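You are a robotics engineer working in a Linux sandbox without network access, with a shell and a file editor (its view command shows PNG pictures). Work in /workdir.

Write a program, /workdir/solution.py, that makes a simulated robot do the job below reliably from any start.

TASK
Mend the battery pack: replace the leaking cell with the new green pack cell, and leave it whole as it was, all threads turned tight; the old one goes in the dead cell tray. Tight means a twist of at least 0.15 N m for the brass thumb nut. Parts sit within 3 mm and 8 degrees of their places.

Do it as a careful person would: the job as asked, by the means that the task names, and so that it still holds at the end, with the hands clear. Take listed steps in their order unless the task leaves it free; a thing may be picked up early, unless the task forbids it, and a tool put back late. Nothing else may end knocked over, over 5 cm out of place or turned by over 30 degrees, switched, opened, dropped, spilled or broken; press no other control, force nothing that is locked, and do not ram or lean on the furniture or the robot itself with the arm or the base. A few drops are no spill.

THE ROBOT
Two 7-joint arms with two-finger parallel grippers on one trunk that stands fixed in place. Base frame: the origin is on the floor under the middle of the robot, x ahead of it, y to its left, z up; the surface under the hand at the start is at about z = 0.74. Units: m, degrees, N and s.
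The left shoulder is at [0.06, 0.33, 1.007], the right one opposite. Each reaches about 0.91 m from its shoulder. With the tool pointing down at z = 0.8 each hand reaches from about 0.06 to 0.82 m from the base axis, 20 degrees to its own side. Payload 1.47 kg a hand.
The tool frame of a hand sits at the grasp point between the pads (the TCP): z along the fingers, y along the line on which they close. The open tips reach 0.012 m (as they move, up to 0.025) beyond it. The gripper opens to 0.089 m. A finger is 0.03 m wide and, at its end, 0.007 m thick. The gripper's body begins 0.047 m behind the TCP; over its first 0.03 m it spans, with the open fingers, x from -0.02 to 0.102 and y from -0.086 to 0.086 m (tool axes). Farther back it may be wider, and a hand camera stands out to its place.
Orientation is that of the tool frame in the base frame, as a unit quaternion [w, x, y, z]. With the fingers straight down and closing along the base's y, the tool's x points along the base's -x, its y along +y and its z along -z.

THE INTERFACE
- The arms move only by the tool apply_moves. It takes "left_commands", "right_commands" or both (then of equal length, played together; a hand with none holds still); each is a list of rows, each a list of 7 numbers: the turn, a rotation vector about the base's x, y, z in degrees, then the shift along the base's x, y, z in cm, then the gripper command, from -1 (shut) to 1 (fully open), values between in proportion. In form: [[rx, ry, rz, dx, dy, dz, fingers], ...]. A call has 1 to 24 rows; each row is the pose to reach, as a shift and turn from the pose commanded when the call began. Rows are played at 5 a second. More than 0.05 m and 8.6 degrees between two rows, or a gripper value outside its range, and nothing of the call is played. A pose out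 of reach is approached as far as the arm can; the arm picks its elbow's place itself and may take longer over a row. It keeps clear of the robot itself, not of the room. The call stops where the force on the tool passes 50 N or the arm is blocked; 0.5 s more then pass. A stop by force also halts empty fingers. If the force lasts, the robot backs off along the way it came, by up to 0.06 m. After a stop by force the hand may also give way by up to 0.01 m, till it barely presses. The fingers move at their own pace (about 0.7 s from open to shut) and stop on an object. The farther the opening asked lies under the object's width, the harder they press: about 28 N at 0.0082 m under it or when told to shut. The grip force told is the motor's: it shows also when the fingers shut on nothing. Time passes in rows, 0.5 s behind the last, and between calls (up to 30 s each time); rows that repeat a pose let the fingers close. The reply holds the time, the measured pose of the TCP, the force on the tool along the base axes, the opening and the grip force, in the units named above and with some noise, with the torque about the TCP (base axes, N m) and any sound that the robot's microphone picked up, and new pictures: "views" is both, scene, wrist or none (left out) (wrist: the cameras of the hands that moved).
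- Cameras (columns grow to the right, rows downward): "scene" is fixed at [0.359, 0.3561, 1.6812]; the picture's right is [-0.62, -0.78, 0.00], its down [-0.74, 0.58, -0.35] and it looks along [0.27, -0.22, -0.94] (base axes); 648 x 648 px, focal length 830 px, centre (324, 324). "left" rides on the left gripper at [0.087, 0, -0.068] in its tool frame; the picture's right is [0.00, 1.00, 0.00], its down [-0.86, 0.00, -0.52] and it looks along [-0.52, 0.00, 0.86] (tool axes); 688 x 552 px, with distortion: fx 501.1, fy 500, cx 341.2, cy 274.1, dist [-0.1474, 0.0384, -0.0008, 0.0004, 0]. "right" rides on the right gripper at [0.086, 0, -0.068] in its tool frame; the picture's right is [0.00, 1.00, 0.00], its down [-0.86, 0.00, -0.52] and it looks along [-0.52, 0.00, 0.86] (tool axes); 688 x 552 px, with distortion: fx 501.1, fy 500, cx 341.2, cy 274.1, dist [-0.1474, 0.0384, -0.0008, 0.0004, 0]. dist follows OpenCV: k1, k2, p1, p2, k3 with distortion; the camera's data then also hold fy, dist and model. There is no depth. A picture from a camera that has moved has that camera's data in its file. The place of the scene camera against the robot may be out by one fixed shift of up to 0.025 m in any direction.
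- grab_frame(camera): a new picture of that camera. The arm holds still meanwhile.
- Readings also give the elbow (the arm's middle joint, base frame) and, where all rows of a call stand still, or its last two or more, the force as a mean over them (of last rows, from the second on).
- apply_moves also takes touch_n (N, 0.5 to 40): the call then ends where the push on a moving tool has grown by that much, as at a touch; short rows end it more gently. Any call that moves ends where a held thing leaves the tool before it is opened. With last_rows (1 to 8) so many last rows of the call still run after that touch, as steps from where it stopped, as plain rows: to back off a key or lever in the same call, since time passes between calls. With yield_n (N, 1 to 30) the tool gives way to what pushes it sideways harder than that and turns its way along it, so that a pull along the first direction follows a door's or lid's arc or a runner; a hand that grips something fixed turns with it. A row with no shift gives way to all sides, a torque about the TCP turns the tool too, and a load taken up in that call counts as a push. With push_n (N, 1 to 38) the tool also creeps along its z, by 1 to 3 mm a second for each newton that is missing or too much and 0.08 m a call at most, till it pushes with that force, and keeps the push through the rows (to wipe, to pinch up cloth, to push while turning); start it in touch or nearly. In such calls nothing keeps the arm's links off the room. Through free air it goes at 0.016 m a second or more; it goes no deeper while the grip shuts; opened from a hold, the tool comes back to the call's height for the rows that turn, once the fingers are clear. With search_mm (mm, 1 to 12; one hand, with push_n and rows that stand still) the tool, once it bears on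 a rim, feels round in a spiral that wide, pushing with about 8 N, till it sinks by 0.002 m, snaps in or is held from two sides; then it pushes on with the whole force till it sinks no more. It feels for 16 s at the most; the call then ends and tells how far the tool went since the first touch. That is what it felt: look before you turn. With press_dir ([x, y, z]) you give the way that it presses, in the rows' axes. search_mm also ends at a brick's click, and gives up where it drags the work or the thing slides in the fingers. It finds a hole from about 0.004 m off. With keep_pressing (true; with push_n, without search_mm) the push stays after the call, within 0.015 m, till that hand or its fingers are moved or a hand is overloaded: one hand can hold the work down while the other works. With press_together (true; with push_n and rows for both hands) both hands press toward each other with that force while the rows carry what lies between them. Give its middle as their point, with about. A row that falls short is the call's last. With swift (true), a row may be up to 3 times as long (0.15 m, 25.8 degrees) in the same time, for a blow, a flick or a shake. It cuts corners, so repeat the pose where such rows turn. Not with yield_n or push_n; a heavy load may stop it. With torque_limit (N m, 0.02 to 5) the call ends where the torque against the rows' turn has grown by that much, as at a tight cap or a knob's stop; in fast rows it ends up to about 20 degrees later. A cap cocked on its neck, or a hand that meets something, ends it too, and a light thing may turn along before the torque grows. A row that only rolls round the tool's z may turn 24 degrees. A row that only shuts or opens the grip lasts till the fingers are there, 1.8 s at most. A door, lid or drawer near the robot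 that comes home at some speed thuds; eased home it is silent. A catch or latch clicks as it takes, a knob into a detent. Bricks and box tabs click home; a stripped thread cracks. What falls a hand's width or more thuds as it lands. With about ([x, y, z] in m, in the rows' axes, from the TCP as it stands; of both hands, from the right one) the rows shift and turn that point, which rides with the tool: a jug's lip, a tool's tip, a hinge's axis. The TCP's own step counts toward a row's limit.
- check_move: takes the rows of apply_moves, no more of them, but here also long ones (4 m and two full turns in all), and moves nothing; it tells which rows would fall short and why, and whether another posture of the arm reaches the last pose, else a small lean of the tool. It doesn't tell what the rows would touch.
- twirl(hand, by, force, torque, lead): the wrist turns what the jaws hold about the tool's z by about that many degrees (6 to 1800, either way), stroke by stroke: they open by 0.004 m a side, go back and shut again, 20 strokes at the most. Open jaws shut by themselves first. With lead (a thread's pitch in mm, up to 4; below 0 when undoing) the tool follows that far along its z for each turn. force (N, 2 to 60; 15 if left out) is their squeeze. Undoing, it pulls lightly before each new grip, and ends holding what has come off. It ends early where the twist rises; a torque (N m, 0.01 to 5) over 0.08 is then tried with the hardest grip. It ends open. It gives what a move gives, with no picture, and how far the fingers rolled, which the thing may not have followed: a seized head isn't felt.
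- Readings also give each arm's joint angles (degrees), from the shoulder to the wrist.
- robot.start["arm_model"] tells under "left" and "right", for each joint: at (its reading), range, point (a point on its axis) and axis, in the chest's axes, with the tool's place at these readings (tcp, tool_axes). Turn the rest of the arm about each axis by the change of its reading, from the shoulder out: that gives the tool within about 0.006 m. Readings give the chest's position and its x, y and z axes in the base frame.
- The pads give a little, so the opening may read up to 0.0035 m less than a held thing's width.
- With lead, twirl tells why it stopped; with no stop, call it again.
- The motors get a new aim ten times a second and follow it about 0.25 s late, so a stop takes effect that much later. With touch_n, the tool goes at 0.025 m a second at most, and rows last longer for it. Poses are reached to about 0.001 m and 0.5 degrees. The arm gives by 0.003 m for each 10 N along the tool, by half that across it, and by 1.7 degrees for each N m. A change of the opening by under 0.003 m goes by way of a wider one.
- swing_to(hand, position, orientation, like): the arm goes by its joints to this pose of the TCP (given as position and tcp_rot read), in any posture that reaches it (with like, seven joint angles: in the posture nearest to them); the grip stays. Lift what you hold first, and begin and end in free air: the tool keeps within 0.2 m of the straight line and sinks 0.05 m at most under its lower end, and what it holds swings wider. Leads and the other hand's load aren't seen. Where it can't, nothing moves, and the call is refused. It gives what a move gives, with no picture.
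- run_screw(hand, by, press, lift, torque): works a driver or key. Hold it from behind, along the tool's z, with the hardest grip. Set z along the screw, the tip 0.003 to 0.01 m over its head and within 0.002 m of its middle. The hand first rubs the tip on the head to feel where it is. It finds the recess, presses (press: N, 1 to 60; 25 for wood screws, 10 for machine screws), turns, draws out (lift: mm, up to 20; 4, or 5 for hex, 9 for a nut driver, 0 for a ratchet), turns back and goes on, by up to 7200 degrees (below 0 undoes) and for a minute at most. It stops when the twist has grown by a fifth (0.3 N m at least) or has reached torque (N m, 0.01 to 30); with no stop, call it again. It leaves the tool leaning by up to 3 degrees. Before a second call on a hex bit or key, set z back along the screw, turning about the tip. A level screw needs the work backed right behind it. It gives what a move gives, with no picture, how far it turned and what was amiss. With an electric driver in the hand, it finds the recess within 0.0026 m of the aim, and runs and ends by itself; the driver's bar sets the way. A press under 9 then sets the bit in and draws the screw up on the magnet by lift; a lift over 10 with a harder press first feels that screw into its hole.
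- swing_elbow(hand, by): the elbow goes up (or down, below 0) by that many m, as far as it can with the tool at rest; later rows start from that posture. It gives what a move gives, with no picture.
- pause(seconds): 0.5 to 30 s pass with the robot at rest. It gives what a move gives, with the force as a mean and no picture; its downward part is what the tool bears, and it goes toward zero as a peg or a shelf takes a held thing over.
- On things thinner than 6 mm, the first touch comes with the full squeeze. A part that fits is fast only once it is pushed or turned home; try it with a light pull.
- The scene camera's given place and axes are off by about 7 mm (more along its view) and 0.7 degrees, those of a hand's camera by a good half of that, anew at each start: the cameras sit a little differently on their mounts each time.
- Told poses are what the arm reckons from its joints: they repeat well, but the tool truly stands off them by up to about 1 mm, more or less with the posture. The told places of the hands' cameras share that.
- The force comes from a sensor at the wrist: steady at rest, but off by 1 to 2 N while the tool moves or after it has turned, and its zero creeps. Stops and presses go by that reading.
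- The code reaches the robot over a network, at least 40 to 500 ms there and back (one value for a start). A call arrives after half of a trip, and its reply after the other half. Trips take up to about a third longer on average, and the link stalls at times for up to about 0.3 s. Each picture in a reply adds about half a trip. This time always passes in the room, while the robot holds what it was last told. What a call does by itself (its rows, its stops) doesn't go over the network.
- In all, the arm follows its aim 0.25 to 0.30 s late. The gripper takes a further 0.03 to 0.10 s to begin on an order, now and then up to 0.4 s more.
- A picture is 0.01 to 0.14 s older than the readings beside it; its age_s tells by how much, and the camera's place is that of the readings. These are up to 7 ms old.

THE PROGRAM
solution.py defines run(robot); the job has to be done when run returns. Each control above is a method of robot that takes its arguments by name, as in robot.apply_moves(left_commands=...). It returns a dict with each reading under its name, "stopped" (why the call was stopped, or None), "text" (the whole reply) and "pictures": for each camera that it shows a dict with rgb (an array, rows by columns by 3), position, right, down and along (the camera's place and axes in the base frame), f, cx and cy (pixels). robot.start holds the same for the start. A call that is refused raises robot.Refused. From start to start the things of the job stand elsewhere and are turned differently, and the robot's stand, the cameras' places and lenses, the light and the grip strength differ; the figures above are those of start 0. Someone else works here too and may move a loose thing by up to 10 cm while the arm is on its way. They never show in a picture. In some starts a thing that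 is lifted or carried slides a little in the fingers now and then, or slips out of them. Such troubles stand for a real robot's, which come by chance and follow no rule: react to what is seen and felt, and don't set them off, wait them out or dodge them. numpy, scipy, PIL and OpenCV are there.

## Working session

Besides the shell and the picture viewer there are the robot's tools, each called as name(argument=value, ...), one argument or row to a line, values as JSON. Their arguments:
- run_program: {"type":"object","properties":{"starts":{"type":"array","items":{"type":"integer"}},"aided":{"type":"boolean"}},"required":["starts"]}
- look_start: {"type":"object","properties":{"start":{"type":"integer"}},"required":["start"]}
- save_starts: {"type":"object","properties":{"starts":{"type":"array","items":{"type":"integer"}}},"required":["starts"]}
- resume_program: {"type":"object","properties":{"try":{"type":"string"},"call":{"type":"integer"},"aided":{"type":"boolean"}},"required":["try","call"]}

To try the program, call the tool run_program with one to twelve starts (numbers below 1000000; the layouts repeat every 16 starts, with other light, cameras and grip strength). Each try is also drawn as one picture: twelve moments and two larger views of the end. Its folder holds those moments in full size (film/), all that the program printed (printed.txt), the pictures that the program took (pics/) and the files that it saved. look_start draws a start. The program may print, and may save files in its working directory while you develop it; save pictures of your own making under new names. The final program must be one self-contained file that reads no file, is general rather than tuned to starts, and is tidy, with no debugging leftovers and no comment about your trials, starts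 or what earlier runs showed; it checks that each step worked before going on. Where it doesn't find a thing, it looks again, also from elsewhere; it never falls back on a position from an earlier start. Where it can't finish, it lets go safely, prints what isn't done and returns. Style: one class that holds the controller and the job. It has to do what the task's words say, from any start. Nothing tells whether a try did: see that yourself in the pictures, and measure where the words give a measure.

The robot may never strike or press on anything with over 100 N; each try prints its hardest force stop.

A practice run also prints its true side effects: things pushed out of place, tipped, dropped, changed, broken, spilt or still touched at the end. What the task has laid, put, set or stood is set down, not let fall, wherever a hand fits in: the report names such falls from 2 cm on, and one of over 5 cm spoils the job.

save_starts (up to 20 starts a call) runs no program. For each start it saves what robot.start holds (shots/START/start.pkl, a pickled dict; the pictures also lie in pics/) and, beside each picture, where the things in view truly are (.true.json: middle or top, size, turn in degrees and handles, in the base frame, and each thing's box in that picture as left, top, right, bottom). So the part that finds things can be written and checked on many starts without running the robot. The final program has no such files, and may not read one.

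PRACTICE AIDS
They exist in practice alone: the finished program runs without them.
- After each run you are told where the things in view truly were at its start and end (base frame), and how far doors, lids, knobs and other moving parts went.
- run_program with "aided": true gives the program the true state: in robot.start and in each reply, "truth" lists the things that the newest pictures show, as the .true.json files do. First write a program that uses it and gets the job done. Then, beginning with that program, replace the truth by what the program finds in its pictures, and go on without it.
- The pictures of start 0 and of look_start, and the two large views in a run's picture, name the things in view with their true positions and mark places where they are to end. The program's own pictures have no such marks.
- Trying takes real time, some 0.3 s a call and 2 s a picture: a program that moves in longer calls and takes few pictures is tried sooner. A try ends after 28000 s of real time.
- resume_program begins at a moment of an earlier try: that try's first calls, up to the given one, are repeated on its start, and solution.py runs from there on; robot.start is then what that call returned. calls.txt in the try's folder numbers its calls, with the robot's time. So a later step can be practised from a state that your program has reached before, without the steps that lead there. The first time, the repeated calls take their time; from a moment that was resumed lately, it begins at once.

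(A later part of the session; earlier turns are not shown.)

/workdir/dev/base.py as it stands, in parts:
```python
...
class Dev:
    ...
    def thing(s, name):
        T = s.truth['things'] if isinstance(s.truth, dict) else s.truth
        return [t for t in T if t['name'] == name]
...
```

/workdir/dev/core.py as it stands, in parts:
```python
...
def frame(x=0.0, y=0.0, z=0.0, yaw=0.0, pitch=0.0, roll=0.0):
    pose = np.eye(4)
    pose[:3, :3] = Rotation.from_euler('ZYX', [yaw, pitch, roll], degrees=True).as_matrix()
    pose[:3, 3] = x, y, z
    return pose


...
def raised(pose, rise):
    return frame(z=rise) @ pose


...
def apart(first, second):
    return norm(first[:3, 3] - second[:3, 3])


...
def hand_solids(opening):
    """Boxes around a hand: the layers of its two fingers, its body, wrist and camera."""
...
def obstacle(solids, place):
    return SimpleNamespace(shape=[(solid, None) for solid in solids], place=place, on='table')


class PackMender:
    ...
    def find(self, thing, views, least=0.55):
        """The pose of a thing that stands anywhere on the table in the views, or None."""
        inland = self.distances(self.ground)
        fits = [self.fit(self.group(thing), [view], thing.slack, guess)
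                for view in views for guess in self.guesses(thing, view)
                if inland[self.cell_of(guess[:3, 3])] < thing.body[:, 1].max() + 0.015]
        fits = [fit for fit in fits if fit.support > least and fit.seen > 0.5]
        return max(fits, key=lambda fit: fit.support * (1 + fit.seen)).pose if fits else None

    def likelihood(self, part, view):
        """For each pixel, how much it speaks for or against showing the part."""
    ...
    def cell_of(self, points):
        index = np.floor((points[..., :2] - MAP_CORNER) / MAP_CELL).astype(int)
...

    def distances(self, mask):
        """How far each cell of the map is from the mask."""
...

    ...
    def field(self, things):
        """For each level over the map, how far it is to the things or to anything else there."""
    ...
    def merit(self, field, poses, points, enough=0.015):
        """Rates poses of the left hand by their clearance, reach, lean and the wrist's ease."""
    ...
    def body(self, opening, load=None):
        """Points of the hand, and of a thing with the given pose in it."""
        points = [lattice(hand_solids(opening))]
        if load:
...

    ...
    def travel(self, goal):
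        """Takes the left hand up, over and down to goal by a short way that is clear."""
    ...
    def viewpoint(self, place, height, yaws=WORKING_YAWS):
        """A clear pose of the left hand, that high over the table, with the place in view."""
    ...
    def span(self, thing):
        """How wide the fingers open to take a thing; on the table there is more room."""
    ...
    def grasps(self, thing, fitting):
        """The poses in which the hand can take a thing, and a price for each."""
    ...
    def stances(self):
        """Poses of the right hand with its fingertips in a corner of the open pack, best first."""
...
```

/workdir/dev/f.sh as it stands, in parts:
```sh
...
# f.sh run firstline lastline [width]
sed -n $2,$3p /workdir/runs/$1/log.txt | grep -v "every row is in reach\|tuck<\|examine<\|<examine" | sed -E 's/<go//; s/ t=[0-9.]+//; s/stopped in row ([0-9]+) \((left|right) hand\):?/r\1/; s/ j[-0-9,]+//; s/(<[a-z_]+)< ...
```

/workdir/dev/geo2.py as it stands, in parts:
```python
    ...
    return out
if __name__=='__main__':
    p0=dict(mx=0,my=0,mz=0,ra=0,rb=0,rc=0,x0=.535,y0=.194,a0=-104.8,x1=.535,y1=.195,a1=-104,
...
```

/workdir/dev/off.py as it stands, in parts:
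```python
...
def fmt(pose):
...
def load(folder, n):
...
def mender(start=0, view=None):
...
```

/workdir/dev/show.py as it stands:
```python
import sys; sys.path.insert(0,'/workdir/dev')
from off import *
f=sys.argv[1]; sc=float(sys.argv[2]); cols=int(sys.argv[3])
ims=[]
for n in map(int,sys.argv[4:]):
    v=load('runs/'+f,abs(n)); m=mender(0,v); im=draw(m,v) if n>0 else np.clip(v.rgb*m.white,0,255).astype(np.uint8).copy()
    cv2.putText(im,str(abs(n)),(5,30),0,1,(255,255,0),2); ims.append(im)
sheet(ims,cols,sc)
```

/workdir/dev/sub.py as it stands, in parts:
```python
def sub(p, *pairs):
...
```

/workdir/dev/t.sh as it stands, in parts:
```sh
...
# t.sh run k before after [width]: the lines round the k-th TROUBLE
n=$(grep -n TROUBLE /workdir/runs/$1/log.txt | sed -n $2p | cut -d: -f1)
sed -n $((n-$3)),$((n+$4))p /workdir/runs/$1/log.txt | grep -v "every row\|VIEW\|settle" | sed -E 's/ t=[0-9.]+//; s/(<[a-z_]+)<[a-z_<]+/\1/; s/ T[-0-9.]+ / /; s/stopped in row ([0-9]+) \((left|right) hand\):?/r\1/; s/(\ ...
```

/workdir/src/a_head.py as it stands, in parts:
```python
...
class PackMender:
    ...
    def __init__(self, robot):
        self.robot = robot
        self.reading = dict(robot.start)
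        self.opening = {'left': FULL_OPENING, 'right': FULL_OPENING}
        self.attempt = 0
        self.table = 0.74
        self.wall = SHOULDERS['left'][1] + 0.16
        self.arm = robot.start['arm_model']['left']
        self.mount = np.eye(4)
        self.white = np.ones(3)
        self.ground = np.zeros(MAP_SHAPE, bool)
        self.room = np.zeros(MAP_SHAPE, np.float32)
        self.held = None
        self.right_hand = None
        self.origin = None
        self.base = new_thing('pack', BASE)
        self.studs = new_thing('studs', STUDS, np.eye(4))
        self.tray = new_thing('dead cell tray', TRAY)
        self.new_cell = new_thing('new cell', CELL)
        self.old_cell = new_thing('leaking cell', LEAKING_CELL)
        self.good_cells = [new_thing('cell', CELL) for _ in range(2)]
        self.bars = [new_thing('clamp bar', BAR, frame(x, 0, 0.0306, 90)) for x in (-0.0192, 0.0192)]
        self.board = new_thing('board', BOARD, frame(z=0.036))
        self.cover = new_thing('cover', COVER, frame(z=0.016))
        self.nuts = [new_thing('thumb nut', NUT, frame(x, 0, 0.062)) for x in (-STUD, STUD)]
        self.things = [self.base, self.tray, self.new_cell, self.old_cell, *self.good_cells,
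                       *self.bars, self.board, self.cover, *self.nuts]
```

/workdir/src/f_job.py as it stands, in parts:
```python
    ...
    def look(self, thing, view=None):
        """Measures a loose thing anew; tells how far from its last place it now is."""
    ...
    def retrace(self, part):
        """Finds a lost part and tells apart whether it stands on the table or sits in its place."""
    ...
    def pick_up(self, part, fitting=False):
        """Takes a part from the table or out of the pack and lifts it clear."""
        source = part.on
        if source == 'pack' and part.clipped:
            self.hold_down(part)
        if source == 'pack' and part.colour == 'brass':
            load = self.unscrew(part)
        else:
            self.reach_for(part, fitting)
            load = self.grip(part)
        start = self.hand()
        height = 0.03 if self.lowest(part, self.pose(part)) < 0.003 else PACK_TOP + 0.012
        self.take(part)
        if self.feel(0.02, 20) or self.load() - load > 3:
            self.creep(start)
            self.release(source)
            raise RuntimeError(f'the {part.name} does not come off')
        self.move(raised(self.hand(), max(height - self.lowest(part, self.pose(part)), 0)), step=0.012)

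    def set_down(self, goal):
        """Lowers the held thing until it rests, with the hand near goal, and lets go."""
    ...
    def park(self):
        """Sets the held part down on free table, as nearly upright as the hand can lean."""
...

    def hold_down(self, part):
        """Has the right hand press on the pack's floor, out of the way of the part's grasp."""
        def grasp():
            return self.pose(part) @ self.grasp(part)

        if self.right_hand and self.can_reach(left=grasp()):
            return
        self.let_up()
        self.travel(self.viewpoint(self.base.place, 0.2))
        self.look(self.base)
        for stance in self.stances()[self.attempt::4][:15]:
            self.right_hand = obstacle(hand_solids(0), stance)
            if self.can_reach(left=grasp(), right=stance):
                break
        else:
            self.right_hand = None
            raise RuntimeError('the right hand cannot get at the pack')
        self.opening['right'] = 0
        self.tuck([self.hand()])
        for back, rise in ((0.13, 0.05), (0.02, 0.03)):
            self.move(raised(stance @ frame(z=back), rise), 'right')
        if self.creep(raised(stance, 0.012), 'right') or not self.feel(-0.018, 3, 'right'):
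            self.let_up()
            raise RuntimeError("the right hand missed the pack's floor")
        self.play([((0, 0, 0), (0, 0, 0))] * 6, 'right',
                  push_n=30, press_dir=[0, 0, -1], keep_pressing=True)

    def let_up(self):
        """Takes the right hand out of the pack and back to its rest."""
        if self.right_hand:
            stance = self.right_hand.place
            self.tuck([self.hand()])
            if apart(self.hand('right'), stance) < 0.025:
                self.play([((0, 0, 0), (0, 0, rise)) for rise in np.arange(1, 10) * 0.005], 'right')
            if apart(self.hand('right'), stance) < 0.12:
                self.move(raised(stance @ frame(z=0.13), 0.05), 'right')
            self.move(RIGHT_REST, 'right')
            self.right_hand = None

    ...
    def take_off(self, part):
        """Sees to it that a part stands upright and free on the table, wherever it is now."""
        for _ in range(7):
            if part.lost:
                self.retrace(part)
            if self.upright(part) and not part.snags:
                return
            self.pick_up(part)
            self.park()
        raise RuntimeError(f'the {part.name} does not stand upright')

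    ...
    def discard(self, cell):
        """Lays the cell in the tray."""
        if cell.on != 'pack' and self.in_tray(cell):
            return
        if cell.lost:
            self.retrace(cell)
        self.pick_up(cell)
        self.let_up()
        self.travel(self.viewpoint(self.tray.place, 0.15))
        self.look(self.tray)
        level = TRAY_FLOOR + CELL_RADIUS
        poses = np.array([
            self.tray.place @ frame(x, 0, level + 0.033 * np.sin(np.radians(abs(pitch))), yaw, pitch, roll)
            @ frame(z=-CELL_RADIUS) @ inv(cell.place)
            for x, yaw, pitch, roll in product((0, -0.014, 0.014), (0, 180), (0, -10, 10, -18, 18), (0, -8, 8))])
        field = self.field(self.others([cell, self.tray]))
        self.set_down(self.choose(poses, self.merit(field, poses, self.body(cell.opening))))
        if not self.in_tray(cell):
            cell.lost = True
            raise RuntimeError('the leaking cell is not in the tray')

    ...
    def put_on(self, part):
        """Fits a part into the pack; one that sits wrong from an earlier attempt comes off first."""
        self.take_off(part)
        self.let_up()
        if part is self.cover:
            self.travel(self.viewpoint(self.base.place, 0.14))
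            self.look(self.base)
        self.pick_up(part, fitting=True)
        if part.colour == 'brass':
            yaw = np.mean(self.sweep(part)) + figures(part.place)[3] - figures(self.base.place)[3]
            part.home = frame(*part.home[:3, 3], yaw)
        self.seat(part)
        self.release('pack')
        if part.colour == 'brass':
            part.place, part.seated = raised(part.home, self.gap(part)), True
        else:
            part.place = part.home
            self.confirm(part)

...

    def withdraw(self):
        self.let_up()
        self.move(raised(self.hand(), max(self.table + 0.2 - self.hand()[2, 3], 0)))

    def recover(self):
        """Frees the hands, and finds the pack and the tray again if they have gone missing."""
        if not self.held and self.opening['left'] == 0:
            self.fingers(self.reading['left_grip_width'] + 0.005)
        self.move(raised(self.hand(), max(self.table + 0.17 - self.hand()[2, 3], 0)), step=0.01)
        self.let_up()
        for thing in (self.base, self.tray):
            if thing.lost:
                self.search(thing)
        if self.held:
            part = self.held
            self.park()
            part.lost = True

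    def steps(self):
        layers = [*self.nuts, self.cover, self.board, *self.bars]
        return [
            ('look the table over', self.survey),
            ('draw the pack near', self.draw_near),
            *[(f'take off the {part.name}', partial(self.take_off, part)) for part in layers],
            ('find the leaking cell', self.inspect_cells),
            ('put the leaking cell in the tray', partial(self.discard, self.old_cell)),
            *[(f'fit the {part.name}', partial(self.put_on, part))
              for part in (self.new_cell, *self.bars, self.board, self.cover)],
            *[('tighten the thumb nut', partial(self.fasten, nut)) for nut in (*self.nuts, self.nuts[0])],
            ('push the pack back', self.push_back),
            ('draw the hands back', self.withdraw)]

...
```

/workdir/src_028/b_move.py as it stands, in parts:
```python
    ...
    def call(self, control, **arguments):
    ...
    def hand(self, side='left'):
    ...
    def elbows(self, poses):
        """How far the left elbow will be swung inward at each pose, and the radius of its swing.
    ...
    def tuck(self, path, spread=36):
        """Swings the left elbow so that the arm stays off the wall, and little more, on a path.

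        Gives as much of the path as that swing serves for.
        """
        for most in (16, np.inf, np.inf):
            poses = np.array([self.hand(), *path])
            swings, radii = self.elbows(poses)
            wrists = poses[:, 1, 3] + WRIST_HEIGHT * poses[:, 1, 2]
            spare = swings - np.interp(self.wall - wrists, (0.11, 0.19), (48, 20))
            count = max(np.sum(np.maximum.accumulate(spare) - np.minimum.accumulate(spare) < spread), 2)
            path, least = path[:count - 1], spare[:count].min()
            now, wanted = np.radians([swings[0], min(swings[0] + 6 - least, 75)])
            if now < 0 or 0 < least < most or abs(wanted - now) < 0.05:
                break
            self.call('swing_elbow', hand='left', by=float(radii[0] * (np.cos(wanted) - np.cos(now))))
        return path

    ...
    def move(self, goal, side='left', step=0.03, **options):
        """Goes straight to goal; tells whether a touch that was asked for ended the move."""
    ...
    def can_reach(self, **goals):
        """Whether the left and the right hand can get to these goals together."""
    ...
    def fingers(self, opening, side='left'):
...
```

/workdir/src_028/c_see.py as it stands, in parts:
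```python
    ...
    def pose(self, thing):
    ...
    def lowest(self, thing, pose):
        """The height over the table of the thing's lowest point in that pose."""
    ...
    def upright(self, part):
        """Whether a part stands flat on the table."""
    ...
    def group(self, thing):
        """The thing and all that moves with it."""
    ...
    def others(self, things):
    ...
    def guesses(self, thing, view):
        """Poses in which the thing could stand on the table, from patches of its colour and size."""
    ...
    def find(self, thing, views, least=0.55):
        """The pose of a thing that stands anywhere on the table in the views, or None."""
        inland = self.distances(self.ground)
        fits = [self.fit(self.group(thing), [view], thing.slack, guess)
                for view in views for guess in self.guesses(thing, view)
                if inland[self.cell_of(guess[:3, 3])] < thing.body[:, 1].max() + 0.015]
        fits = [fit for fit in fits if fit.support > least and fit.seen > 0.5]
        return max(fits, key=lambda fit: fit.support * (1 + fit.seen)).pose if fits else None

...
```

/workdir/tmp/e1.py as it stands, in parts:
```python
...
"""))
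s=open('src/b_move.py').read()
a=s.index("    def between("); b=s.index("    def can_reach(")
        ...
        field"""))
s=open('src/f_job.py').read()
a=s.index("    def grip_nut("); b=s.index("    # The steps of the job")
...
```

View /workdir/tmp/v.png

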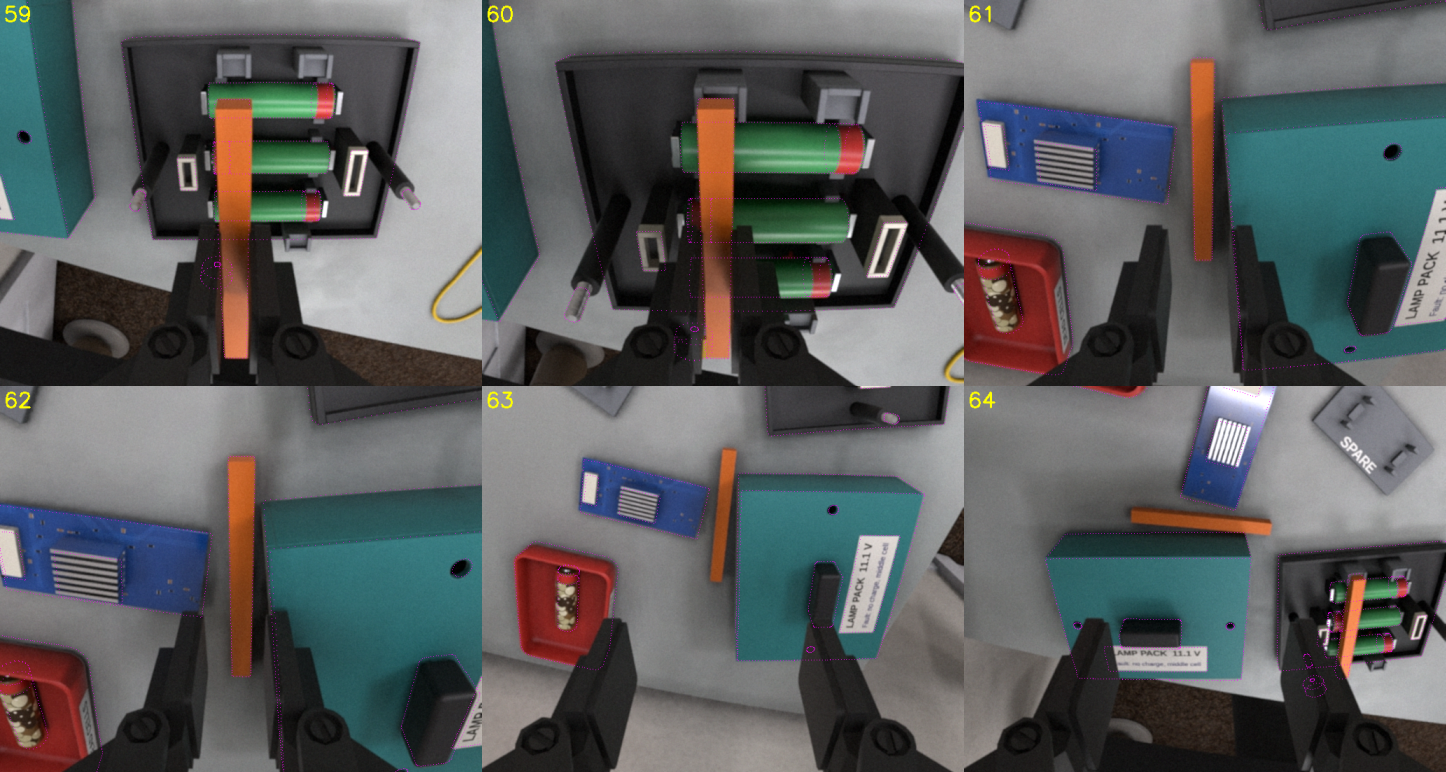

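```bash
cd /workdir && cat dev/sub.py && python - <<'EOF'
import sys; sys.path.insert(0,'dev')
from sub import sub, swap
sub('src/b_move.py', '''            if now < 0 or 0 < least < most or abs(wanted - now) < 0.05:
                break
            self.call('swing_elbow', hand='left', by=float(radii[0] * (np.cos(wanted) - np.cos(now))))
''', '''            if self.right_hand or now < 0 or 0 < least < most or abs(wanted - now) < 0.05:
                break
            self.call('swing_elbow', hand='left', by=float(radii[0] * (np.cos(wanted) - np.cos(now))))
            if self.elbows([self.hand()])[0, 0] < -10:
                raise RuntimeError('the elbow swung the wrong way')
''')
sub('src/b_move.py', '''        Gives as much of the path as that swing serves for.
''', '''        Gives as much of the path as that swing serves for. Next to the right arm it stays put.
''')
sub('src/f_job.py', '''        def grasp():
            return self.pose(part) @ self.grasp(part)

        if self.right_hand and self.can_reach(left=grasp()):
            return
        self.let_up()
        self.travel(self.viewpoint(self.base.place, 0.2))
        self.look(self.base)
        for stance in self.stances()[self.attempt::4][:15]:
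            self.right_hand = obstacle(hand_solids(0), stance)
            if self.can_reach(left=grasp(), right=stance):
                break
        else:
            self.right_hand = None
            raise RuntimeError('the right hand cannot get at the pack')
        self.opening['right'] = 0
        self.tuck([self.hand()])
        for back''', '''        self.travel(self.viewpoint(self.base.place, 0.2))
        self.look(self.base)
        for stance in self.stances()[self.attempt::4][:15]:
            self.right_hand = obstacle(hand_solids(0), stance)
            grasp, self.right_hand = self.pose(part) @ self.grasp(part), None
            if self.can_reach(left=grasp, right=stance):
                break
        else:
            raise RuntimeError('the right hand cannot get at the pack')
        self.fingers(part.opening)
        self.travel(raised(grasp, 0.12))
        self.tuck([raised(grasp, 0.06), grasp])
        self.right_hand, self.opening['right'] = obstacle(hand_solids(0), stance), 0
        for back''')
sub('src/f_job.py', '''            self.let_up()
            raise RuntimeError("the right hand missed the pack's floor")
''', '''            raise RuntimeError("the right hand missed the pack's floor")
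''')
sub('src/f_job.py', '''            stance = self.right_hand.place
            self.tuck([self.hand()])
''', '''            stance = self.right_hand.place
''')
sub('src/f_job.py', '''max(height - self.lowest(part, self.pose(part)), 0)), step=0.012)
''', '''max(height - self.lowest(part, self.pose(part)), 0)), step=0.012)
        self.let_up()
''')
sub('src/f_job.py', '''        self.pick_up(cell)
        self.let_up()
''', '''        self.make_room(cell)
        self.pick_up(cell)
''')
sub('src/f_job.py', '''        self.take_off(part)
        self.let_up()
''', '''        self.take_off(part)
''')
sub('src/f_job.py', '''    def withdraw(self):
        self.let_up()
        self.move(''', '''    def withdraw(self):
        self.move(''')
sub('src/f_job.py', '''                self.retrace(part)
            if self.upright(part) and not part.snags:
''', '''                self.retrace(part)
            self.make_room(part)
            if self.upright(part) and not part.snags:
''')
sub('src/f_job.py', '''    def hold_down(self, part):
''', '''    def make_room(self, part):
        """Parks another part elsewhere if it leaves the fingers no room round this one."""
        def room(*gone):
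            return np.max(self.merit(self.field(self.others([part, *gone])), poses, points))

        poses, points = self.grasps(part, self.upright(part))[0], self.body(self.span(part))
        near = [other for other in self.others([part, self.old_cell, self.new_cell])
                if other.rests and other.on == part.on == 'table' and apart(other.place, part.place) < 0.2]
        if near and room() < 0.002:
            other = max(near, key=room)
            if room(other) > room() + 0.003:
                self.pick_up(other)
                self.park()

    def hold_down(self, part):
''')
sub('src/f_job.py', '''        self.move(raised(self.hand(), max(self.table + 0.17 - self.hand()[2, 3], 0)), step=0.01)
''', '''        height = self.table + 0.15 + 0.02 * self.attempt
        self.move(raised(self.hand(), max(height - self.hand()[2, 3], 0)), step=0.01)
''')
sub('src/c_see.py', '''        inland = self.distances(self.ground)
        fits = [self.fit(self.group(thing), [view], thing.slack, guess)
                for view in views for guess in self.guesses(thing, view)
                if inland[self.cell_of(guess[:3, 3])] < thing.body[:, 1].max() + 0.015]
''', '''        inland, fits = self.distances(self.ground), []
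        for view in views:
            rough = [self.fit(self.group(thing), [view], thing.slack, guess)
                     for guess in self.guesses(thing, view)
                     if inland[self.cell_of(guess[:3, 3])] < thing.body[:, 1].max() + 0.015]
            # Only from the right spot does it show which way round a thing stands.
            fits += [self.fit(self.group(thing), [view], thing.slack, fit.pose @ frame(yaw=turn))
                     for fit in sorted(rough, key=lambda fit: -fit.score)[:2] for turn in (0, 180)]
''')
EOF
grep -n "let_up\|right_hand" src/*.py
```

```text
def sub(p, *pairs):
    p='/workdir/src/'+p if not p.startswith('/') else p
    s=open(p).read()
    for a,b in pairs:
        assert s.count(a)==1, (p,a,s.count(a))
        s=s.replace(a,b)
    open(p,'w').write(s)


def swap(p, name, text):
    import re
    s=open('/workdir/src/'+p).read()
    m=re.search(r'    def '+name+r'\(.*?(?=\n    def |\n    # |\Z)',s,re.S); assert m,name
    s=s[:m.start()]+text.strip('\n')+'\n'+s[m.end():] if text else s[:m.start()]+s[m.end()+1:]
    open('/workdir/src/'+p,'w').write(s)
src/a_head.py:220:        self.right_hand = None
src/c_see.py:38:        everything = self.things + [self.right_hand] * bool(self.right_hand)
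src/e_plan.py:153:        field, points = self.field(self.others([*lids, self.right_hand])), self.body(0)
src/e_plan.py:169:        if self.old_cell.on in (None, 'pack') and not self.right_hand:
src/f_job.py:166:        if self.right_hand and self.can_reach(left=grasp()):
src/f_job.py:168:        self.let_up()
src/f_job.py:172:            self.right_hand = obstacle(hand_solids(0), stance)
src/f_job.py:176:            self.right_hand = None
src/f_job.py:183:            self.let_up()
src/f_job.py:188:    def let_up(self):
src/f_job.py:190:        if self.right_hand:
src/f_job.py:191:            stance = self.right_hand.place
src/f_job.py:198:            self.right_hand = None
src/f_job.py:417:        self.let_up()
src/f_job.py:442:        self.let_up()
src/f_job.py:467:        self.let_up()
src/f_job.py:475:        self.let_up()Traceback (most recent call last):
  File "<stdin>", line 3, in <module>
  File "/workdir/dev/sub.py", line 3, in sub
    s=open(p).read()
      ~~~~^^^
FileNotFoundError: [Errno 2] No such file or directory: '/workdir/src/src/b_move.py'
```

```bash
cd /workdir && python - <<'EOF'
import sys; sys.path.insert(0,'dev')
from sub import sub, swap
sub('b_move.py', ('''            if now < 0 or 0 < least < most or abs(wanted - now) < 0.05:
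                break
            self.call('swing_elbow', hand='left', by=float(radii[0] * (np.cos(wanted) - np.cos(now))))
''', '''            if self.right_hand or now < 0 or 0 < least < most or abs(wanted - now) < 0.05:
                break
            self.call('swing_elbow', hand='left', by=float(radii[0] * (np.cos(wanted) - np.cos(now))))
            if self.elbows([self.hand()])[0, 0] < -10:
                raise RuntimeError('the elbow swung the wrong way')
'''), ('''        Gives as much of the path as that swing serves for.
''', '''        Gives as much of the path as that swing serves for. Next to the right arm it isn't swung.
'''))
sub('f_job.py', ('''        def grasp():
            return self.pose(part) @ self.grasp(part)

        if self.right_hand and self.can_reach(left=grasp()):
            return
        self.let_up()
        self.travel(self.viewpoint(self.base.place, 0.2))
        self.look(self.base)
        for stance in self.stances()[self.attempt::4][:15]:
            self.right_hand = obstacle(hand_solids(0), stance)
            if self.can_reach(left=grasp(), right=stance):
                break
        else:
            self.right_hand = None
            raise RuntimeError('the right hand cannot get at the pack')
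        self.opening['right'] = 0
        self.tuck([self.hand()])
        for back''', '''        self.travel(self.viewpoint(self.base.place, 0.2))
        self.look(self.base)
        for stance in self.stances()[self.attempt::4][:15]:
            self.right_hand = obstacle(hand_solids(0), stance)
            grasp, self.right_hand = self.pose(part) @ self.grasp(part), None
            if self.can_reach(left=grasp, right=stance):
                break
        else:
            raise RuntimeError('the right hand cannot get at the pack')
        self.fingers(part.opening)
        self.travel(raised(grasp, 0.12))
        self.tuck([raised(grasp, 0.06), grasp])
        self.right_hand, self.opening['right'] = obstacle(hand_solids(0), stance), 0
        for back'''),
('''            self.let_up()
            raise RuntimeError("the right hand missed the pack's floor")
''', '''            raise RuntimeError("the right hand missed the pack's floor")
'''),
('''            stance = self.right_hand.place
            self.tuck([self.hand()])
''', '''            stance = self.right_hand.place
'''),
('''max(height - self.lowest(part, self.pose(part)), 0)), step=0.012)
''', '''max(height - self.lowest(part, self.pose(part)), 0)), step=0.012)
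        self.let_up()
'''),
('''        self.pick_up(cell)
        self.let_up()
''', '''        self.make_room(cell)
        self.pick_up(cell)
'''),
('''        self.take_off(part)
        self.let_up()
''', '''        self.take_off(part)
'''),
('''    def withdraw(self):
        self.let_up()
        self.move(''', '''    def withdraw(self):
        self.move('''),
('''            if part.lost:
                self.retrace(part)
            if self.upright(part) and not part.snags:
''', '''            for thing in (part, *self.layers):
                if thing.lost:
                    self.retrace(thing)
            self.make_room(part)
            if self.upright(part) and not part.snags:
'''),
('''    def hold_down(self, part):
''', '''    def make_room(self, part):
        """Parks another part elsewhere if it leaves the fingers no room round this one."""
        def room(*gone):
            return np.max(self.merit(self.field(self.others([part, *gone])), poses, points))

        poses, points = self.grasps(part, self.upright(part))[0], self.body(self.span(part))
        near = [other for other in self.layers if other is not part
                and other.on == part.on == 'table' and apart(other.place, part.place) < 0.2]
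        if near and room() < 0.002:
            other = max(near, key=room)
            if room(other) > room() + 0.003:
                self.pick_up(other)
                self.park()

    def hold_down(self, part):
'''),
('''        self.move(raised(self.hand(), max(self.table + 0.17 - self.hand()[2, 3], 0)), step=0.01)
''', '''        height = self.table + 0.15 + 0.02 * self.attempt
        self.move(raised(self.hand(), max(height - self.hand()[2, 3], 0)), step=0.01)
'''),
('''        layers = [*self.nuts, self.cover, self.board, *self.bars]
''', ''),
('''for part in layers],''', '''for part in self.layers],'''))
sub('a_head.py', ('''        self.things = [self.base, self.tray, self.new_cell, self.old_cell, *self.good_cells,
                       *self.bars, self.board, self.cover, *self.nuts]
''', '''        self.layers = [*self.nuts, self.cover, self.board, *self.bars]
        self.things = [self.base, self.tray, self.new_cell, self.old_cell, *self.good_cells, *self.layers]

'''))
sub('e_plan.py', ('''self.others([*lids, self.right_hand])''', '''self.others(lids)'''),
 (''' in (None, 'pack') and not self.right_hand:''', ''' in (None, 'pack'):'''))
sub('c_see.py', ('''        inland = self.distances(self.ground)
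        fits = [self.fit(self.group(thing), [view], thing.slack, guess)
                for view in views for guess in self.guesses(thing, view)
                if inland[self.cell_of(guess[:3, 3])] < thing.body[:, 1].max() + 0.015]
''', '''        inland, fits = self.distances(self.ground), []
        for view in views:
            rough = [self.fit(self.group(thing), [view], thing.slack, guess)
                     for guess in self.guesses(thing, view)
                     if inland[self.cell_of(guess[:3, 3])] < thing.body[:, 1].max() + 0.015]
            # Only from the right spot does it show which way round a thing stands.
            fits += [self.fit(self.group(thing), [view], thing.slack, fit.pose @ frame(yaw=turn))
                     for fit in sorted(rough, key=lambda fit: -fit.score)[:2] for turn in (0, 180)]
'''))
EOF
cat build.py; sed -n 150,260p dev/devclass.py; cat dev/off.py
```

```text
"""build.py [tail]: joins src/*.py into solution.py; with a tail, the dev class and that tail's run()."""
import sys, glob
parts = [open(f).read() for f in sorted(glob.glob('/workdir/src/[a-y]_*.py'))]
text = '\n'.join(p.rstrip('\n') + '\n' for p in parts)
open('/workdir/dev/core.py', 'w').write(text)
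if len(sys.argv) > 1:
    if sys.argv[1] != 'core':
        text += '\n\n' + open('/workdir/dev/devclass.py').read() + '\n\n' + open(f'/workdir/dev/tail_{sys.argv[1]}.py').read()
        open('/workdir/solution.py', 'w').write(text)
else:
    open('/workdir/solution.py', 'w').write(text + '\n\n' + open('/workdir/src/z_run.py').read())
compile(text, 'solution.py', 'exec')
print(len(text.split('\n')), 'lines')
        self.say(f'   wall {self.wall:.3f} ground {self.ground.sum() * MAP_CELL ** 2:.3f}')

    def touch_top(self, part, force):
        height = super().touch_top(part, force)
        self.say(f'   top of {part.name}: {height * 1000:.2f} mm')
        return height

    def release(self, on):
        if on == 'pack':
            self.say(f'   gap of {self.held.name}: {self.gap(self.held) * 1000:.2f} mm')
        super().release(on)

    def share(self, *args):
        share = super().share(*args)
        self.say(f'   share {share:.2f}')
        return share

    def calibrate(self, near, far):
        super().calibrate(near, far)
        self.say('   mount', fmt(self.mount), 'table', self.table)

    def choose(self, poses, merits):
        pose = super().choose(poses, merits)
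        self.say('   chose', fmt(pose), np.sort(merits)[::-1][:4].round(4))
        return pose


def go(robot, last=99, resume=None):
    d = Dev(robot)
    d.first, d.last = 0, last
    if resume:
        vars(d).update(pickle.loads(zlib.decompress(open(resume, 'rb').read())))
        name = os.path.basename(resume)
        d.first, d.last, d.number, d.calls = int(name[5:7]), last, -1, int(name[8:-4])
    try:
        d.mend()
    except SystemExit:
        pass
    except Exception:
        d.say(traceback.format_exc()); print(traceback.format_exc())
    d.say('== END', d.reading['time_s'], 'cpu', time.process_time())
import sys, glob, pickle, zlib, os, subprocess
subprocess.run([sys.executable, '/workdir/build.py', 'core'], stdout=subprocess.DEVNULL)
sys.path.insert(0, '/workdir/dev')
from core import *
np.set_printoptions(precision=4, suppress=True, linewidth=170)
def fmt(pose):
    f = figures(pose)
    return f'[{f[0]:.4f} {f[1]:.4f} {f[2]:.4f} | {f[3]:.1f} {f[4]:.1f} {f[5]:.1f}]'
def load(folder, n):
    v = SimpleNamespace(**pickle.load(open(f'{folder}/v/{n:03d}.pkl', 'rb')))
    v.rgb = cv2.imread(f'{folder}/v/{n:03d}.png')[..., ::-1].astype(np.float32); v.mixes = {}
    return v
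def mender(start=0, view=None):
    s = pickle.load(open(f'/workdir/shots/{start % 16}/start.pkl', 'rb'))
    m = PackMender(SimpleNamespace(start=s))
    if view is not None:
        vars(m).update(pickle.loads(zlib.decompress(view.state)))
        m.hand = lambda side='left': view.hand
    return m
def draw(m, view, things=None, colour=(255, 0, 255)):
    im = np.clip(view.rgb * m.white, 0, 255).astype(np.uint8).copy()
    for solid, c in m.solids(m.things if things is None else things):
        if c:
            for p in m.project(view, m.outline(view, solid)[0]):
                x, y = np.round(p).astype(int)
                if 0 <= x < im.shape[1] and 0 <= y < im.shape[0]: im[y, x] = colour
    return im
def sheet(ims, cols, scale=1.0, name='v'):
    ims = [cv2.resize(i if i.ndim == 3 else np.dstack([i] * 3), None, fx=scale, fy=scale, interpolation=cv2.INTER_AREA) for i in ims]
    h, w = max(i.shape[0] for i in ims), max(i.shape[1] for i in ims)
    W = np.zeros((h * -(-len(ims) // cols), w * cols, 3), np.uint8)
    for k, i in enumerate(ims):
        W[k // cols * h:k // cols * h + i.shape[0], k % cols * w:k % cols * w + i.shape[1]] = i
    cv2.imwrite(f'/workdir/tmp/{name}.png', W[..., ::-1])
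def mapimg(m, heights=None, label=''):
    h = m.room if heights is None else heights
    im = cv2.applyColorMap(np.clip(h / 0.25 * 255, 0, 255).astype(np.uint8), cv2.COLORMAP_TURBO)[..., ::-1].copy()
    im[m.ground & (h == 0)] = 200
    im[h >= 1] = 0
    im = im[::-1, ::-1].copy()
    cv2.putText(im, str(label), (5, 20), 0, 0.7, (255, 255, 255), 2)
    return im
```

```bash
cd /workdir && cat > dev/findtest.py <<'EOF'
import sys; sys.path.insert(0,'/workdir/dev')
from off import *
import re, time
from multiprocessing import Pool
def one(folder):
    out=[]
    for line in open(folder+'/log.txt'):
        g=re.match(r'\d+ VIEW (\d+) examine<search<screw',line)
        if g:
            v=load(folder,int(g[1])); m=mender(0,v); t=time.time()
            before=m.base.place
            p=m.find(m.base,[v])
            out.append(f"{folder[-11:]} v{g[1]} {'None' if p is None else fmt(inv(before)@p)} {time.time()-t:.1f}s")
    return out
if __name__=='__main__':
    with Pool(6) as p:
        for o in p.map(one, sorted(glob.glob('/workdir/runs/028_*'))): print('\n'.join(o))
EOF
python dev/findtest.py
```

```text
028_start16 v93 None 0.1s
028_start16 v100 None 0.1s
028_start16 v103 None 0.1s
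028_start17 v84 None 0.1s
028_start17 v91 None 0.1s
028_start17 v94 None 0.1s

028_start19 v96 None 0.1s
028_start19 v103 None 0.1s
028_start19 v104 None 0.0s
028_start19 v107 None 0.0s
028_start20 v72 None 0.1s
028_start20 v81 None 0.1s
028_start20 v82 None 0.1s
028_start20 v85 None 0.1s
028_start20 v86 None 0.0s

028_start22 v96 None 0.1s
028_start22 v103 None 0.1s
028_start22 v106 None 0.1s
028_start23 v71 None 0.1s
028_start23 v78 None 0.1s
028_start23 v81 None 0.0s
028_start25 v69 None 0.1s
028_start25 v70 None 0.1s
028_start25 v83 None 0.0s
028_start25 v84 None 0.0s
028_start25 v87 None 0.0s
028_start25 v88 None 0.0s
028_start26 v84 None 0.1s
028_start26 v91 None 0.0s
028_start26 v94 None 0.0s
028_start27 v96 None 0.0s
028_start27 v103 None 0.0s
028_start27 v106 None 0.0s
028_start30 v69 None 0.0s
```

```bash
cd /workdir && sed -i 's/m=mender(0,v); t=time.time()/m=mender(0,v); m.ground[:]=True; t=time.time()/' dev/findtest.py && python dev/findtest.py; grep -A5 "VIEW 103 " runs/028_start19/log.txt | cut -c1-150; grep -A5 "VIEW 69 " runs/028_start25/log.txt | cut -c1-150
```

```text
028_start16 v93 [-0.0032 -0.0013 0.0000 | -0.1 0.0 0.0] 2.8s
028_start16 v100 [0.0002 0.0005 0.0000 | -0.5 0.0 0.0] 3.4s
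028_start16 v103 [-0.0003 -0.0006 0.0000 | -0.6 0.0 0.0] 3.3s
028_start17 v84 [-0.0023 -0.0024 0.0000 | 0.7 0.0 0.0] 4.2s
028_start17 v91 [0.0014 -0.0021 0.0000 | -4.2 0.0 0.0] 3.5s
028_start17 v94 [0.0021 -0.0019 0.0000 | 1.2 0.0 0.0] 3.6s

028_start19 v96 [-0.0013 -0.0002 0.0000 | -0.6 0.0 0.0] 3.6s
028_start19 v103 [0.0018 -0.0013 0.0000 | -0.7 0.0 0.0] 5.0s
028_start19 v104 [0.0020 -0.0010 0.0000 | -0.7 0.0 0.0] 5.0s
028_start19 v107 [-0.0001 -0.0037 0.0000 | -4.9 0.0 0.0] 6.2s
028_start20 v72 [-0.0099 -0.0025 -0.0000 | -1.7 0.0 0.0] 3.1s
028_start20 v81 [-0.0002 -0.0003 0.0000 | -0.9 0.0 0.0] 2.5s
028_start20 v82 [-0.0001 0.0004 0.0000 | -0.9 0.0 0.0] 2.7s
028_start20 v85 [-0.0009 0.0007 0.0000 | -0.4 0.0 0.0] 2.6s
028_start20 v86 [-0.0009 0.0008 0.0000 | -0.4 0.0 0.0] 1.7s

028_start22 v96 [-0.0027 -0.0031 0.0000 | -1.1 0.0 0.0] 4.0s
028_start22 v103 [0.0019 -0.0004 0.0000 | -3.0 0.0 0.0] 3.3s
028_start22 v106 [-0.0016 0.0013 0.0000 | -179.9 0.0 0.0] 2.7s
028_start23 v71 [-0.0064 -0.0030 0.0000 | -2.6 0.0 0.0] 3.5s
028_start23 v78 [0.0004 -0.0012 0.0000 | -1.6 0.0 0.0] 4.0s
028_start23 v81 [-0.0005 -0.0001 0.0000 | -0.0 0.0 0.0] 4.2s
028_start25 v69 [-0.0025 -0.0015 0.0000 | 0.2 0.0 0.0] 5.0s
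028_start25 v70 [-0.0028 -0.0013 0.0000 | 0.3 0.0 0.0] 3.7s
028_start25 v83 [0.0008 -0.0006 0.0000 | -1.4 0.0 0.0] 4.1s
028_start25 v84 [0.0005 -0.0007 0.0000 | -1.3 0.0 0.0] 2.0s
028_start25 v87 [-0.0005 -0.0009 0.0000 | 0.5 0.0 0.0] 2.2s
028_start25 v88 [-0.0005 -0.0007 0.0000 | 0.5 0.0 0.0] 2.5s
028_start26 v84 [-0.0019 0.0001 0.0000 | -1.0 0.0 0.0] 4.0s
028_start26 v91 [0.0007 -0.0011 0.0000 | -1.6 0.0 0.0] 4.3s
028_start26 v94 [-0.0010 -0.0001 0.0000 | -0.1 0.0 0.0] 4.0s
028_start27 v96 [-0.0039 0.0037 0.0000 | -0.3 0.0 0.0] 4.4s
028_start27 v103 [-0.0014 -0.0016 0.0000 | -1.1 0.0 0.0] 3.4s
028_start27 v106 [-0.0008 0.0003 0.0000 | 0.5 0.0 0.0] 3.2s
028_start30 v69 [-0.0039 -0.0016 0.0000 | -0.4 0.0 0.0] 2.1s
863 VIEW 103 examine<search<screw<fasten
   fit pack(table) v[103] [0.9082 0.1278 0.7405 | 148.2 0.0 0.0] sup 0.23 seen 0.40 d [0.1695 0.2070 0.0000 | -169.0 0.0 0.0]
   fit pack(table) v[103] [0.9042 0.1241 0.7405 | -118.2 0.0 0.0] sup 0.14 seen 0.30 d [0.1692 0.2016 0.0000 | -75.4 0.0 0.0]
   fit pack(table) v[103] [0.9101 0.1312 0.7405 | -32.0 0.0 0.0] sup 0.19 seen 0.41 d [0.1687 0.2108 0.0000 | 10.8 0.0 0.0]
   fit pack(table) v[103] [0.9134 0.1388 0.7405 | 59.7 0.0 0.0] sup 0.12 seen 0.27 d [0.1659 0.2186 0.0000 | 102.5 0.0 0.0]
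   fit pack(table) v[103] [0.6496 0.0849 0.7405 | 136.5 0.0 0.0] sup 0.32 seen 0.97 d [0.0089 -0.0002 0.0000 | 179.3 0.0 0.0]
624 VIEW 69 examine<search<screw<fasten
   fit pack(table) v[69] [0.5515 0.1921 0.7403 | 87.4 0.0 0.0] sup 0.29 seen 0.98 d [0.0019 0.0008 0.0000 | -179.8 0.0 0.0]
   fit pack(table) v[69] [0.5507 0.1852 0.7403 | 177.3 0.0 0.0] sup 0.10 seen 0.97 d [0.0089 0.0004 0.0000 | -89.9 0.0 0.0]
   fit pack(table) v[69] [0.5492 0.1915 0.7403 | -92.6 0.0 0.0] sup 0.43 seen 0.98 d [0.0026 -0.0015 0.0000 | 0.2 0.0 0.0]
   fit pack(table) v[69] [0.5511 0.1828 0.7403 | -2.5 0.0 0.0] sup 0.12 seen 0.97 d [0.0112 0.0009 0.0000 | 90.3 0.0 0.0]
625 t=1150.0 move<travel<examine<search [10] l[0.5647 0.2083 0.9398 | -135.0 -0.1 -0.4] F[0.4, -0.1, -0.2] T0.0 w0.0605 sw20 j69,21,-62,107,21,64,44 c
```

```bash
cd /workdir && grep -A32 "VIEW 106 " runs/028_start22/log.txt | grep -v "tuck<\|every row" | sed -E 's/ t=[0-9.]+//; s/ j[-0-9,]+//' | cut -c1-150; python dev/show.py 028_start22 0.9 2 106 -106
```

```text
823 VIEW 106 examine<search<screw<fasten
   fit pack(table) v[106] [0.4408 0.2242 0.7408 | 49.5 0.0 0.0] sup 0.65 seen 0.99 d [0.0004 -0.0002 0.0000 | 0.1 0.0 0.0]
   fit pack(table) v[106] [0.4408 0.2068 0.7408 | 139.6 0.0 0.0] sup 0.29 seen 0.98 d [-0.0127 -0.0116 0.0000 | 90.2 0.0 0.0]
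   fit pack(table) v[106] [0.4429 0.2196 0.7408 | -130.4 0.0 0.0] sup 0.31 seen 0.99 d [-0.0016 -0.0048 0.0000 | -179.9 0.0 0.0]
   fit pack(table) v[106] [0.4413 0.2043 0.7408 | -40.4 0.0 0.0] sup 0.31 seen 0.98 d [-0.0144 -0.0135 0.0000 | -89.9 0.0 0.0]
   chose [0.3992 0.1755 0.8308 | -79.0 0.0 0.0] [0.015  0.0149 0.0149 0.0149]
825 move<travel<screw<fasten [5] l[0.3989 0.1757 0.8703 | -79.1 0.5 -0.1] F[-0.4, -0.2, 0.2] T0.01 w0.06 sw31
826 move<touch_top<touch_top<confirm [2] l[0.3992 0.1752 0.8551 | -79.1 -0.2 -0.0] F[-0.2, -0.3, 0.2] T0.01 w0.06 sw29
827 fingers<touch_top<touch_top<confirm [2] l[0.3993 0.1753 0.8552 | -79.1 -0.2 -0.0] F[-0.2, -0.3, 0.1] T0.02 w0.0 sw29
828 feel<touch_top<touch_top<confirm [23, 10] l[0.3992 0.1754 0.8413 | -79.1 0.0 0.0] F[-0.1, 0.2, 1.1] T-0.01 w0.0 sw28 STOP stopped in row 16 (left 
829 move<touch_top<touch_top<confirm [4] l[0.3987 0.1756 0.8628 | -79.1 0.0 0.0] F[0.2, 0.0, -0.1] T-0.02 w0.0 sw31
   top of thumb nut: -1.40 mm
== STEP 18 push the pack back call 829
830 fingers<reach_for<slide<push_back [2] l[0.3987 0.1756 0.8627 | -79.1 0.0 0.0] F[0.2, 0.2, -0.3] T-0.02 w0.0361 sw31
   chose [0.4395 0.2239 0.8303 | -130.5 0.0 0.0] [0.0149 0.0103]
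833 move<travel<reach_for<slide [9] l[0.4395 0.2234 0.8956 | -130.3 -0.2 -0.1] F[0.0, 0.1, -0.2] T-0.01 w0.0361 sw25
834 VIEW 107 look<reach_for<slide<push_back
   fit pack(table) v[107] [0.4411 0.2243 0.7408 | 49.5 0.0 0.0] sup 0.53 seen 0.91 d [0.0003 -0.0002 0.0000 | 0.0 0.0 0.0]
836 move<creep<reach_for<slide [15, 2.5] l[0.4393 0.2242 0.8303 | -130.7 0.3 -0.0] F[0.2, 0.0, 0.2] T0.0 w0.0361 sw28
837 VIEW 108 look<reach_for<slide<push_back
   fit pack(table) v[108] [0.4411 0.2241 0.7408 | 49.5 0.0 0.0] sup 0.47 seen 0.81 d [-0.0001 -0.0001 0.0000 | -0.0 0.0 0.0]
838 load<grip<slide<push_back pause[0.5] l[0.4393 0.2242 0.8303 | -130.7 0.3 -0.0] F[0.1, 0.0, 0.2] T0.01 w0.0361 sw28
839 fingers<grip<slide<push_back [2] l[0.4397 0.2234 0.8300 | -130.7 0.3 -0.0] F[1.7, -1.9, 0.1] T-0.01 w0.016 sw28
842 move<slide<push_back<go [24] l[0.4454 0.2242 0.8302 | 74.5 0.2 -0.1] F[-1.4, -0.4, 1.9] T0.1 w0.016 sw28
843 move<slide<push_back<go [4] l[0.4465 0.2233 0.8304 | 54.0 0.4 -0.2] F[0.9, -1.6, 2.6] T0.21 w0.016 sw23
844 fingers<slide<push_back<go [2] l[0.4462 0.2240 0.8292 | 53.5 0.4 -0.2] F[0.1, 0.3, 0.0] T0.0 w0.0365 sw23
845 move<slide<push_back<go [4] l[0.4457 0.2241 0.8940 | 53.5 0.4 -0.0] F[-0.3, -0.1, -0.2] T-0.01 w0.0365 sw28
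```

View /workdir/tmp/v.png

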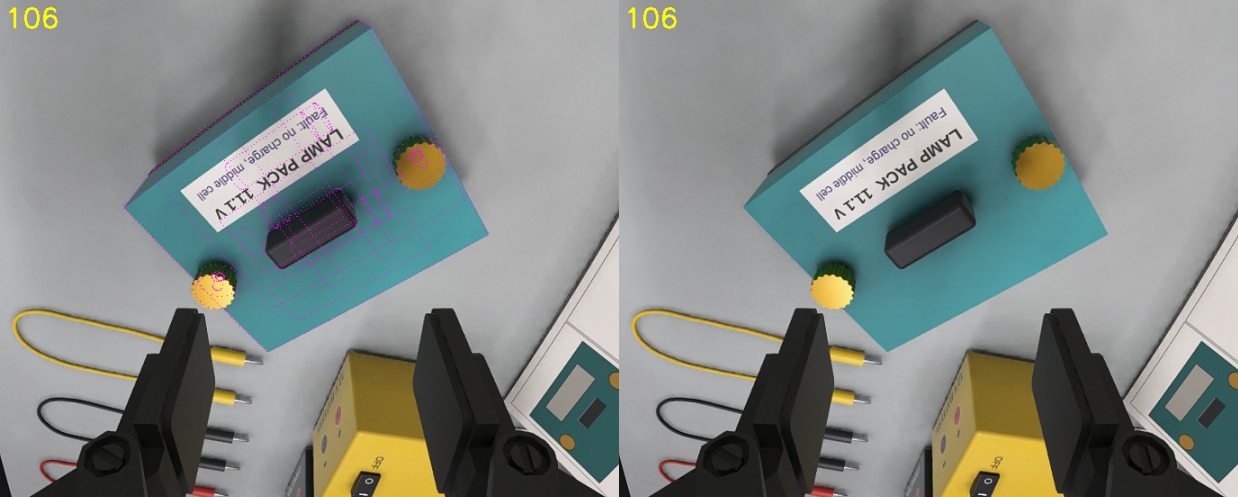

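```bash
cd /workdir && python - <<'EOF'
import sys; sys.path.insert(0,'dev')
from sub import sub, swap
sub('c_see.py', ('''        fits = [fit for fit in fits if fit.support > least and fit.seen > 0.5]
''', '''        fits = [fit for fit in fits if fit.support > least and fit.seen > 0.5]
        if thing is self.base and self.origin is not None:
            fits = [fit for fit in fits if fit.pose[:2, 0] @ self.origin[:2, 0] > 0]
'''))
EOF
sed -i 's/^DROPS, SHARE, CHANCE, SEED = .*/DROPS, SHARE, CHANCE, SEED = 2, 0.7, 0.2, 1/' dev/devclass.py
python build.py all && python -m pyflakes dev/core.py 2>/dev/null; cp -r src src_029
```

```text
1720 lines
```

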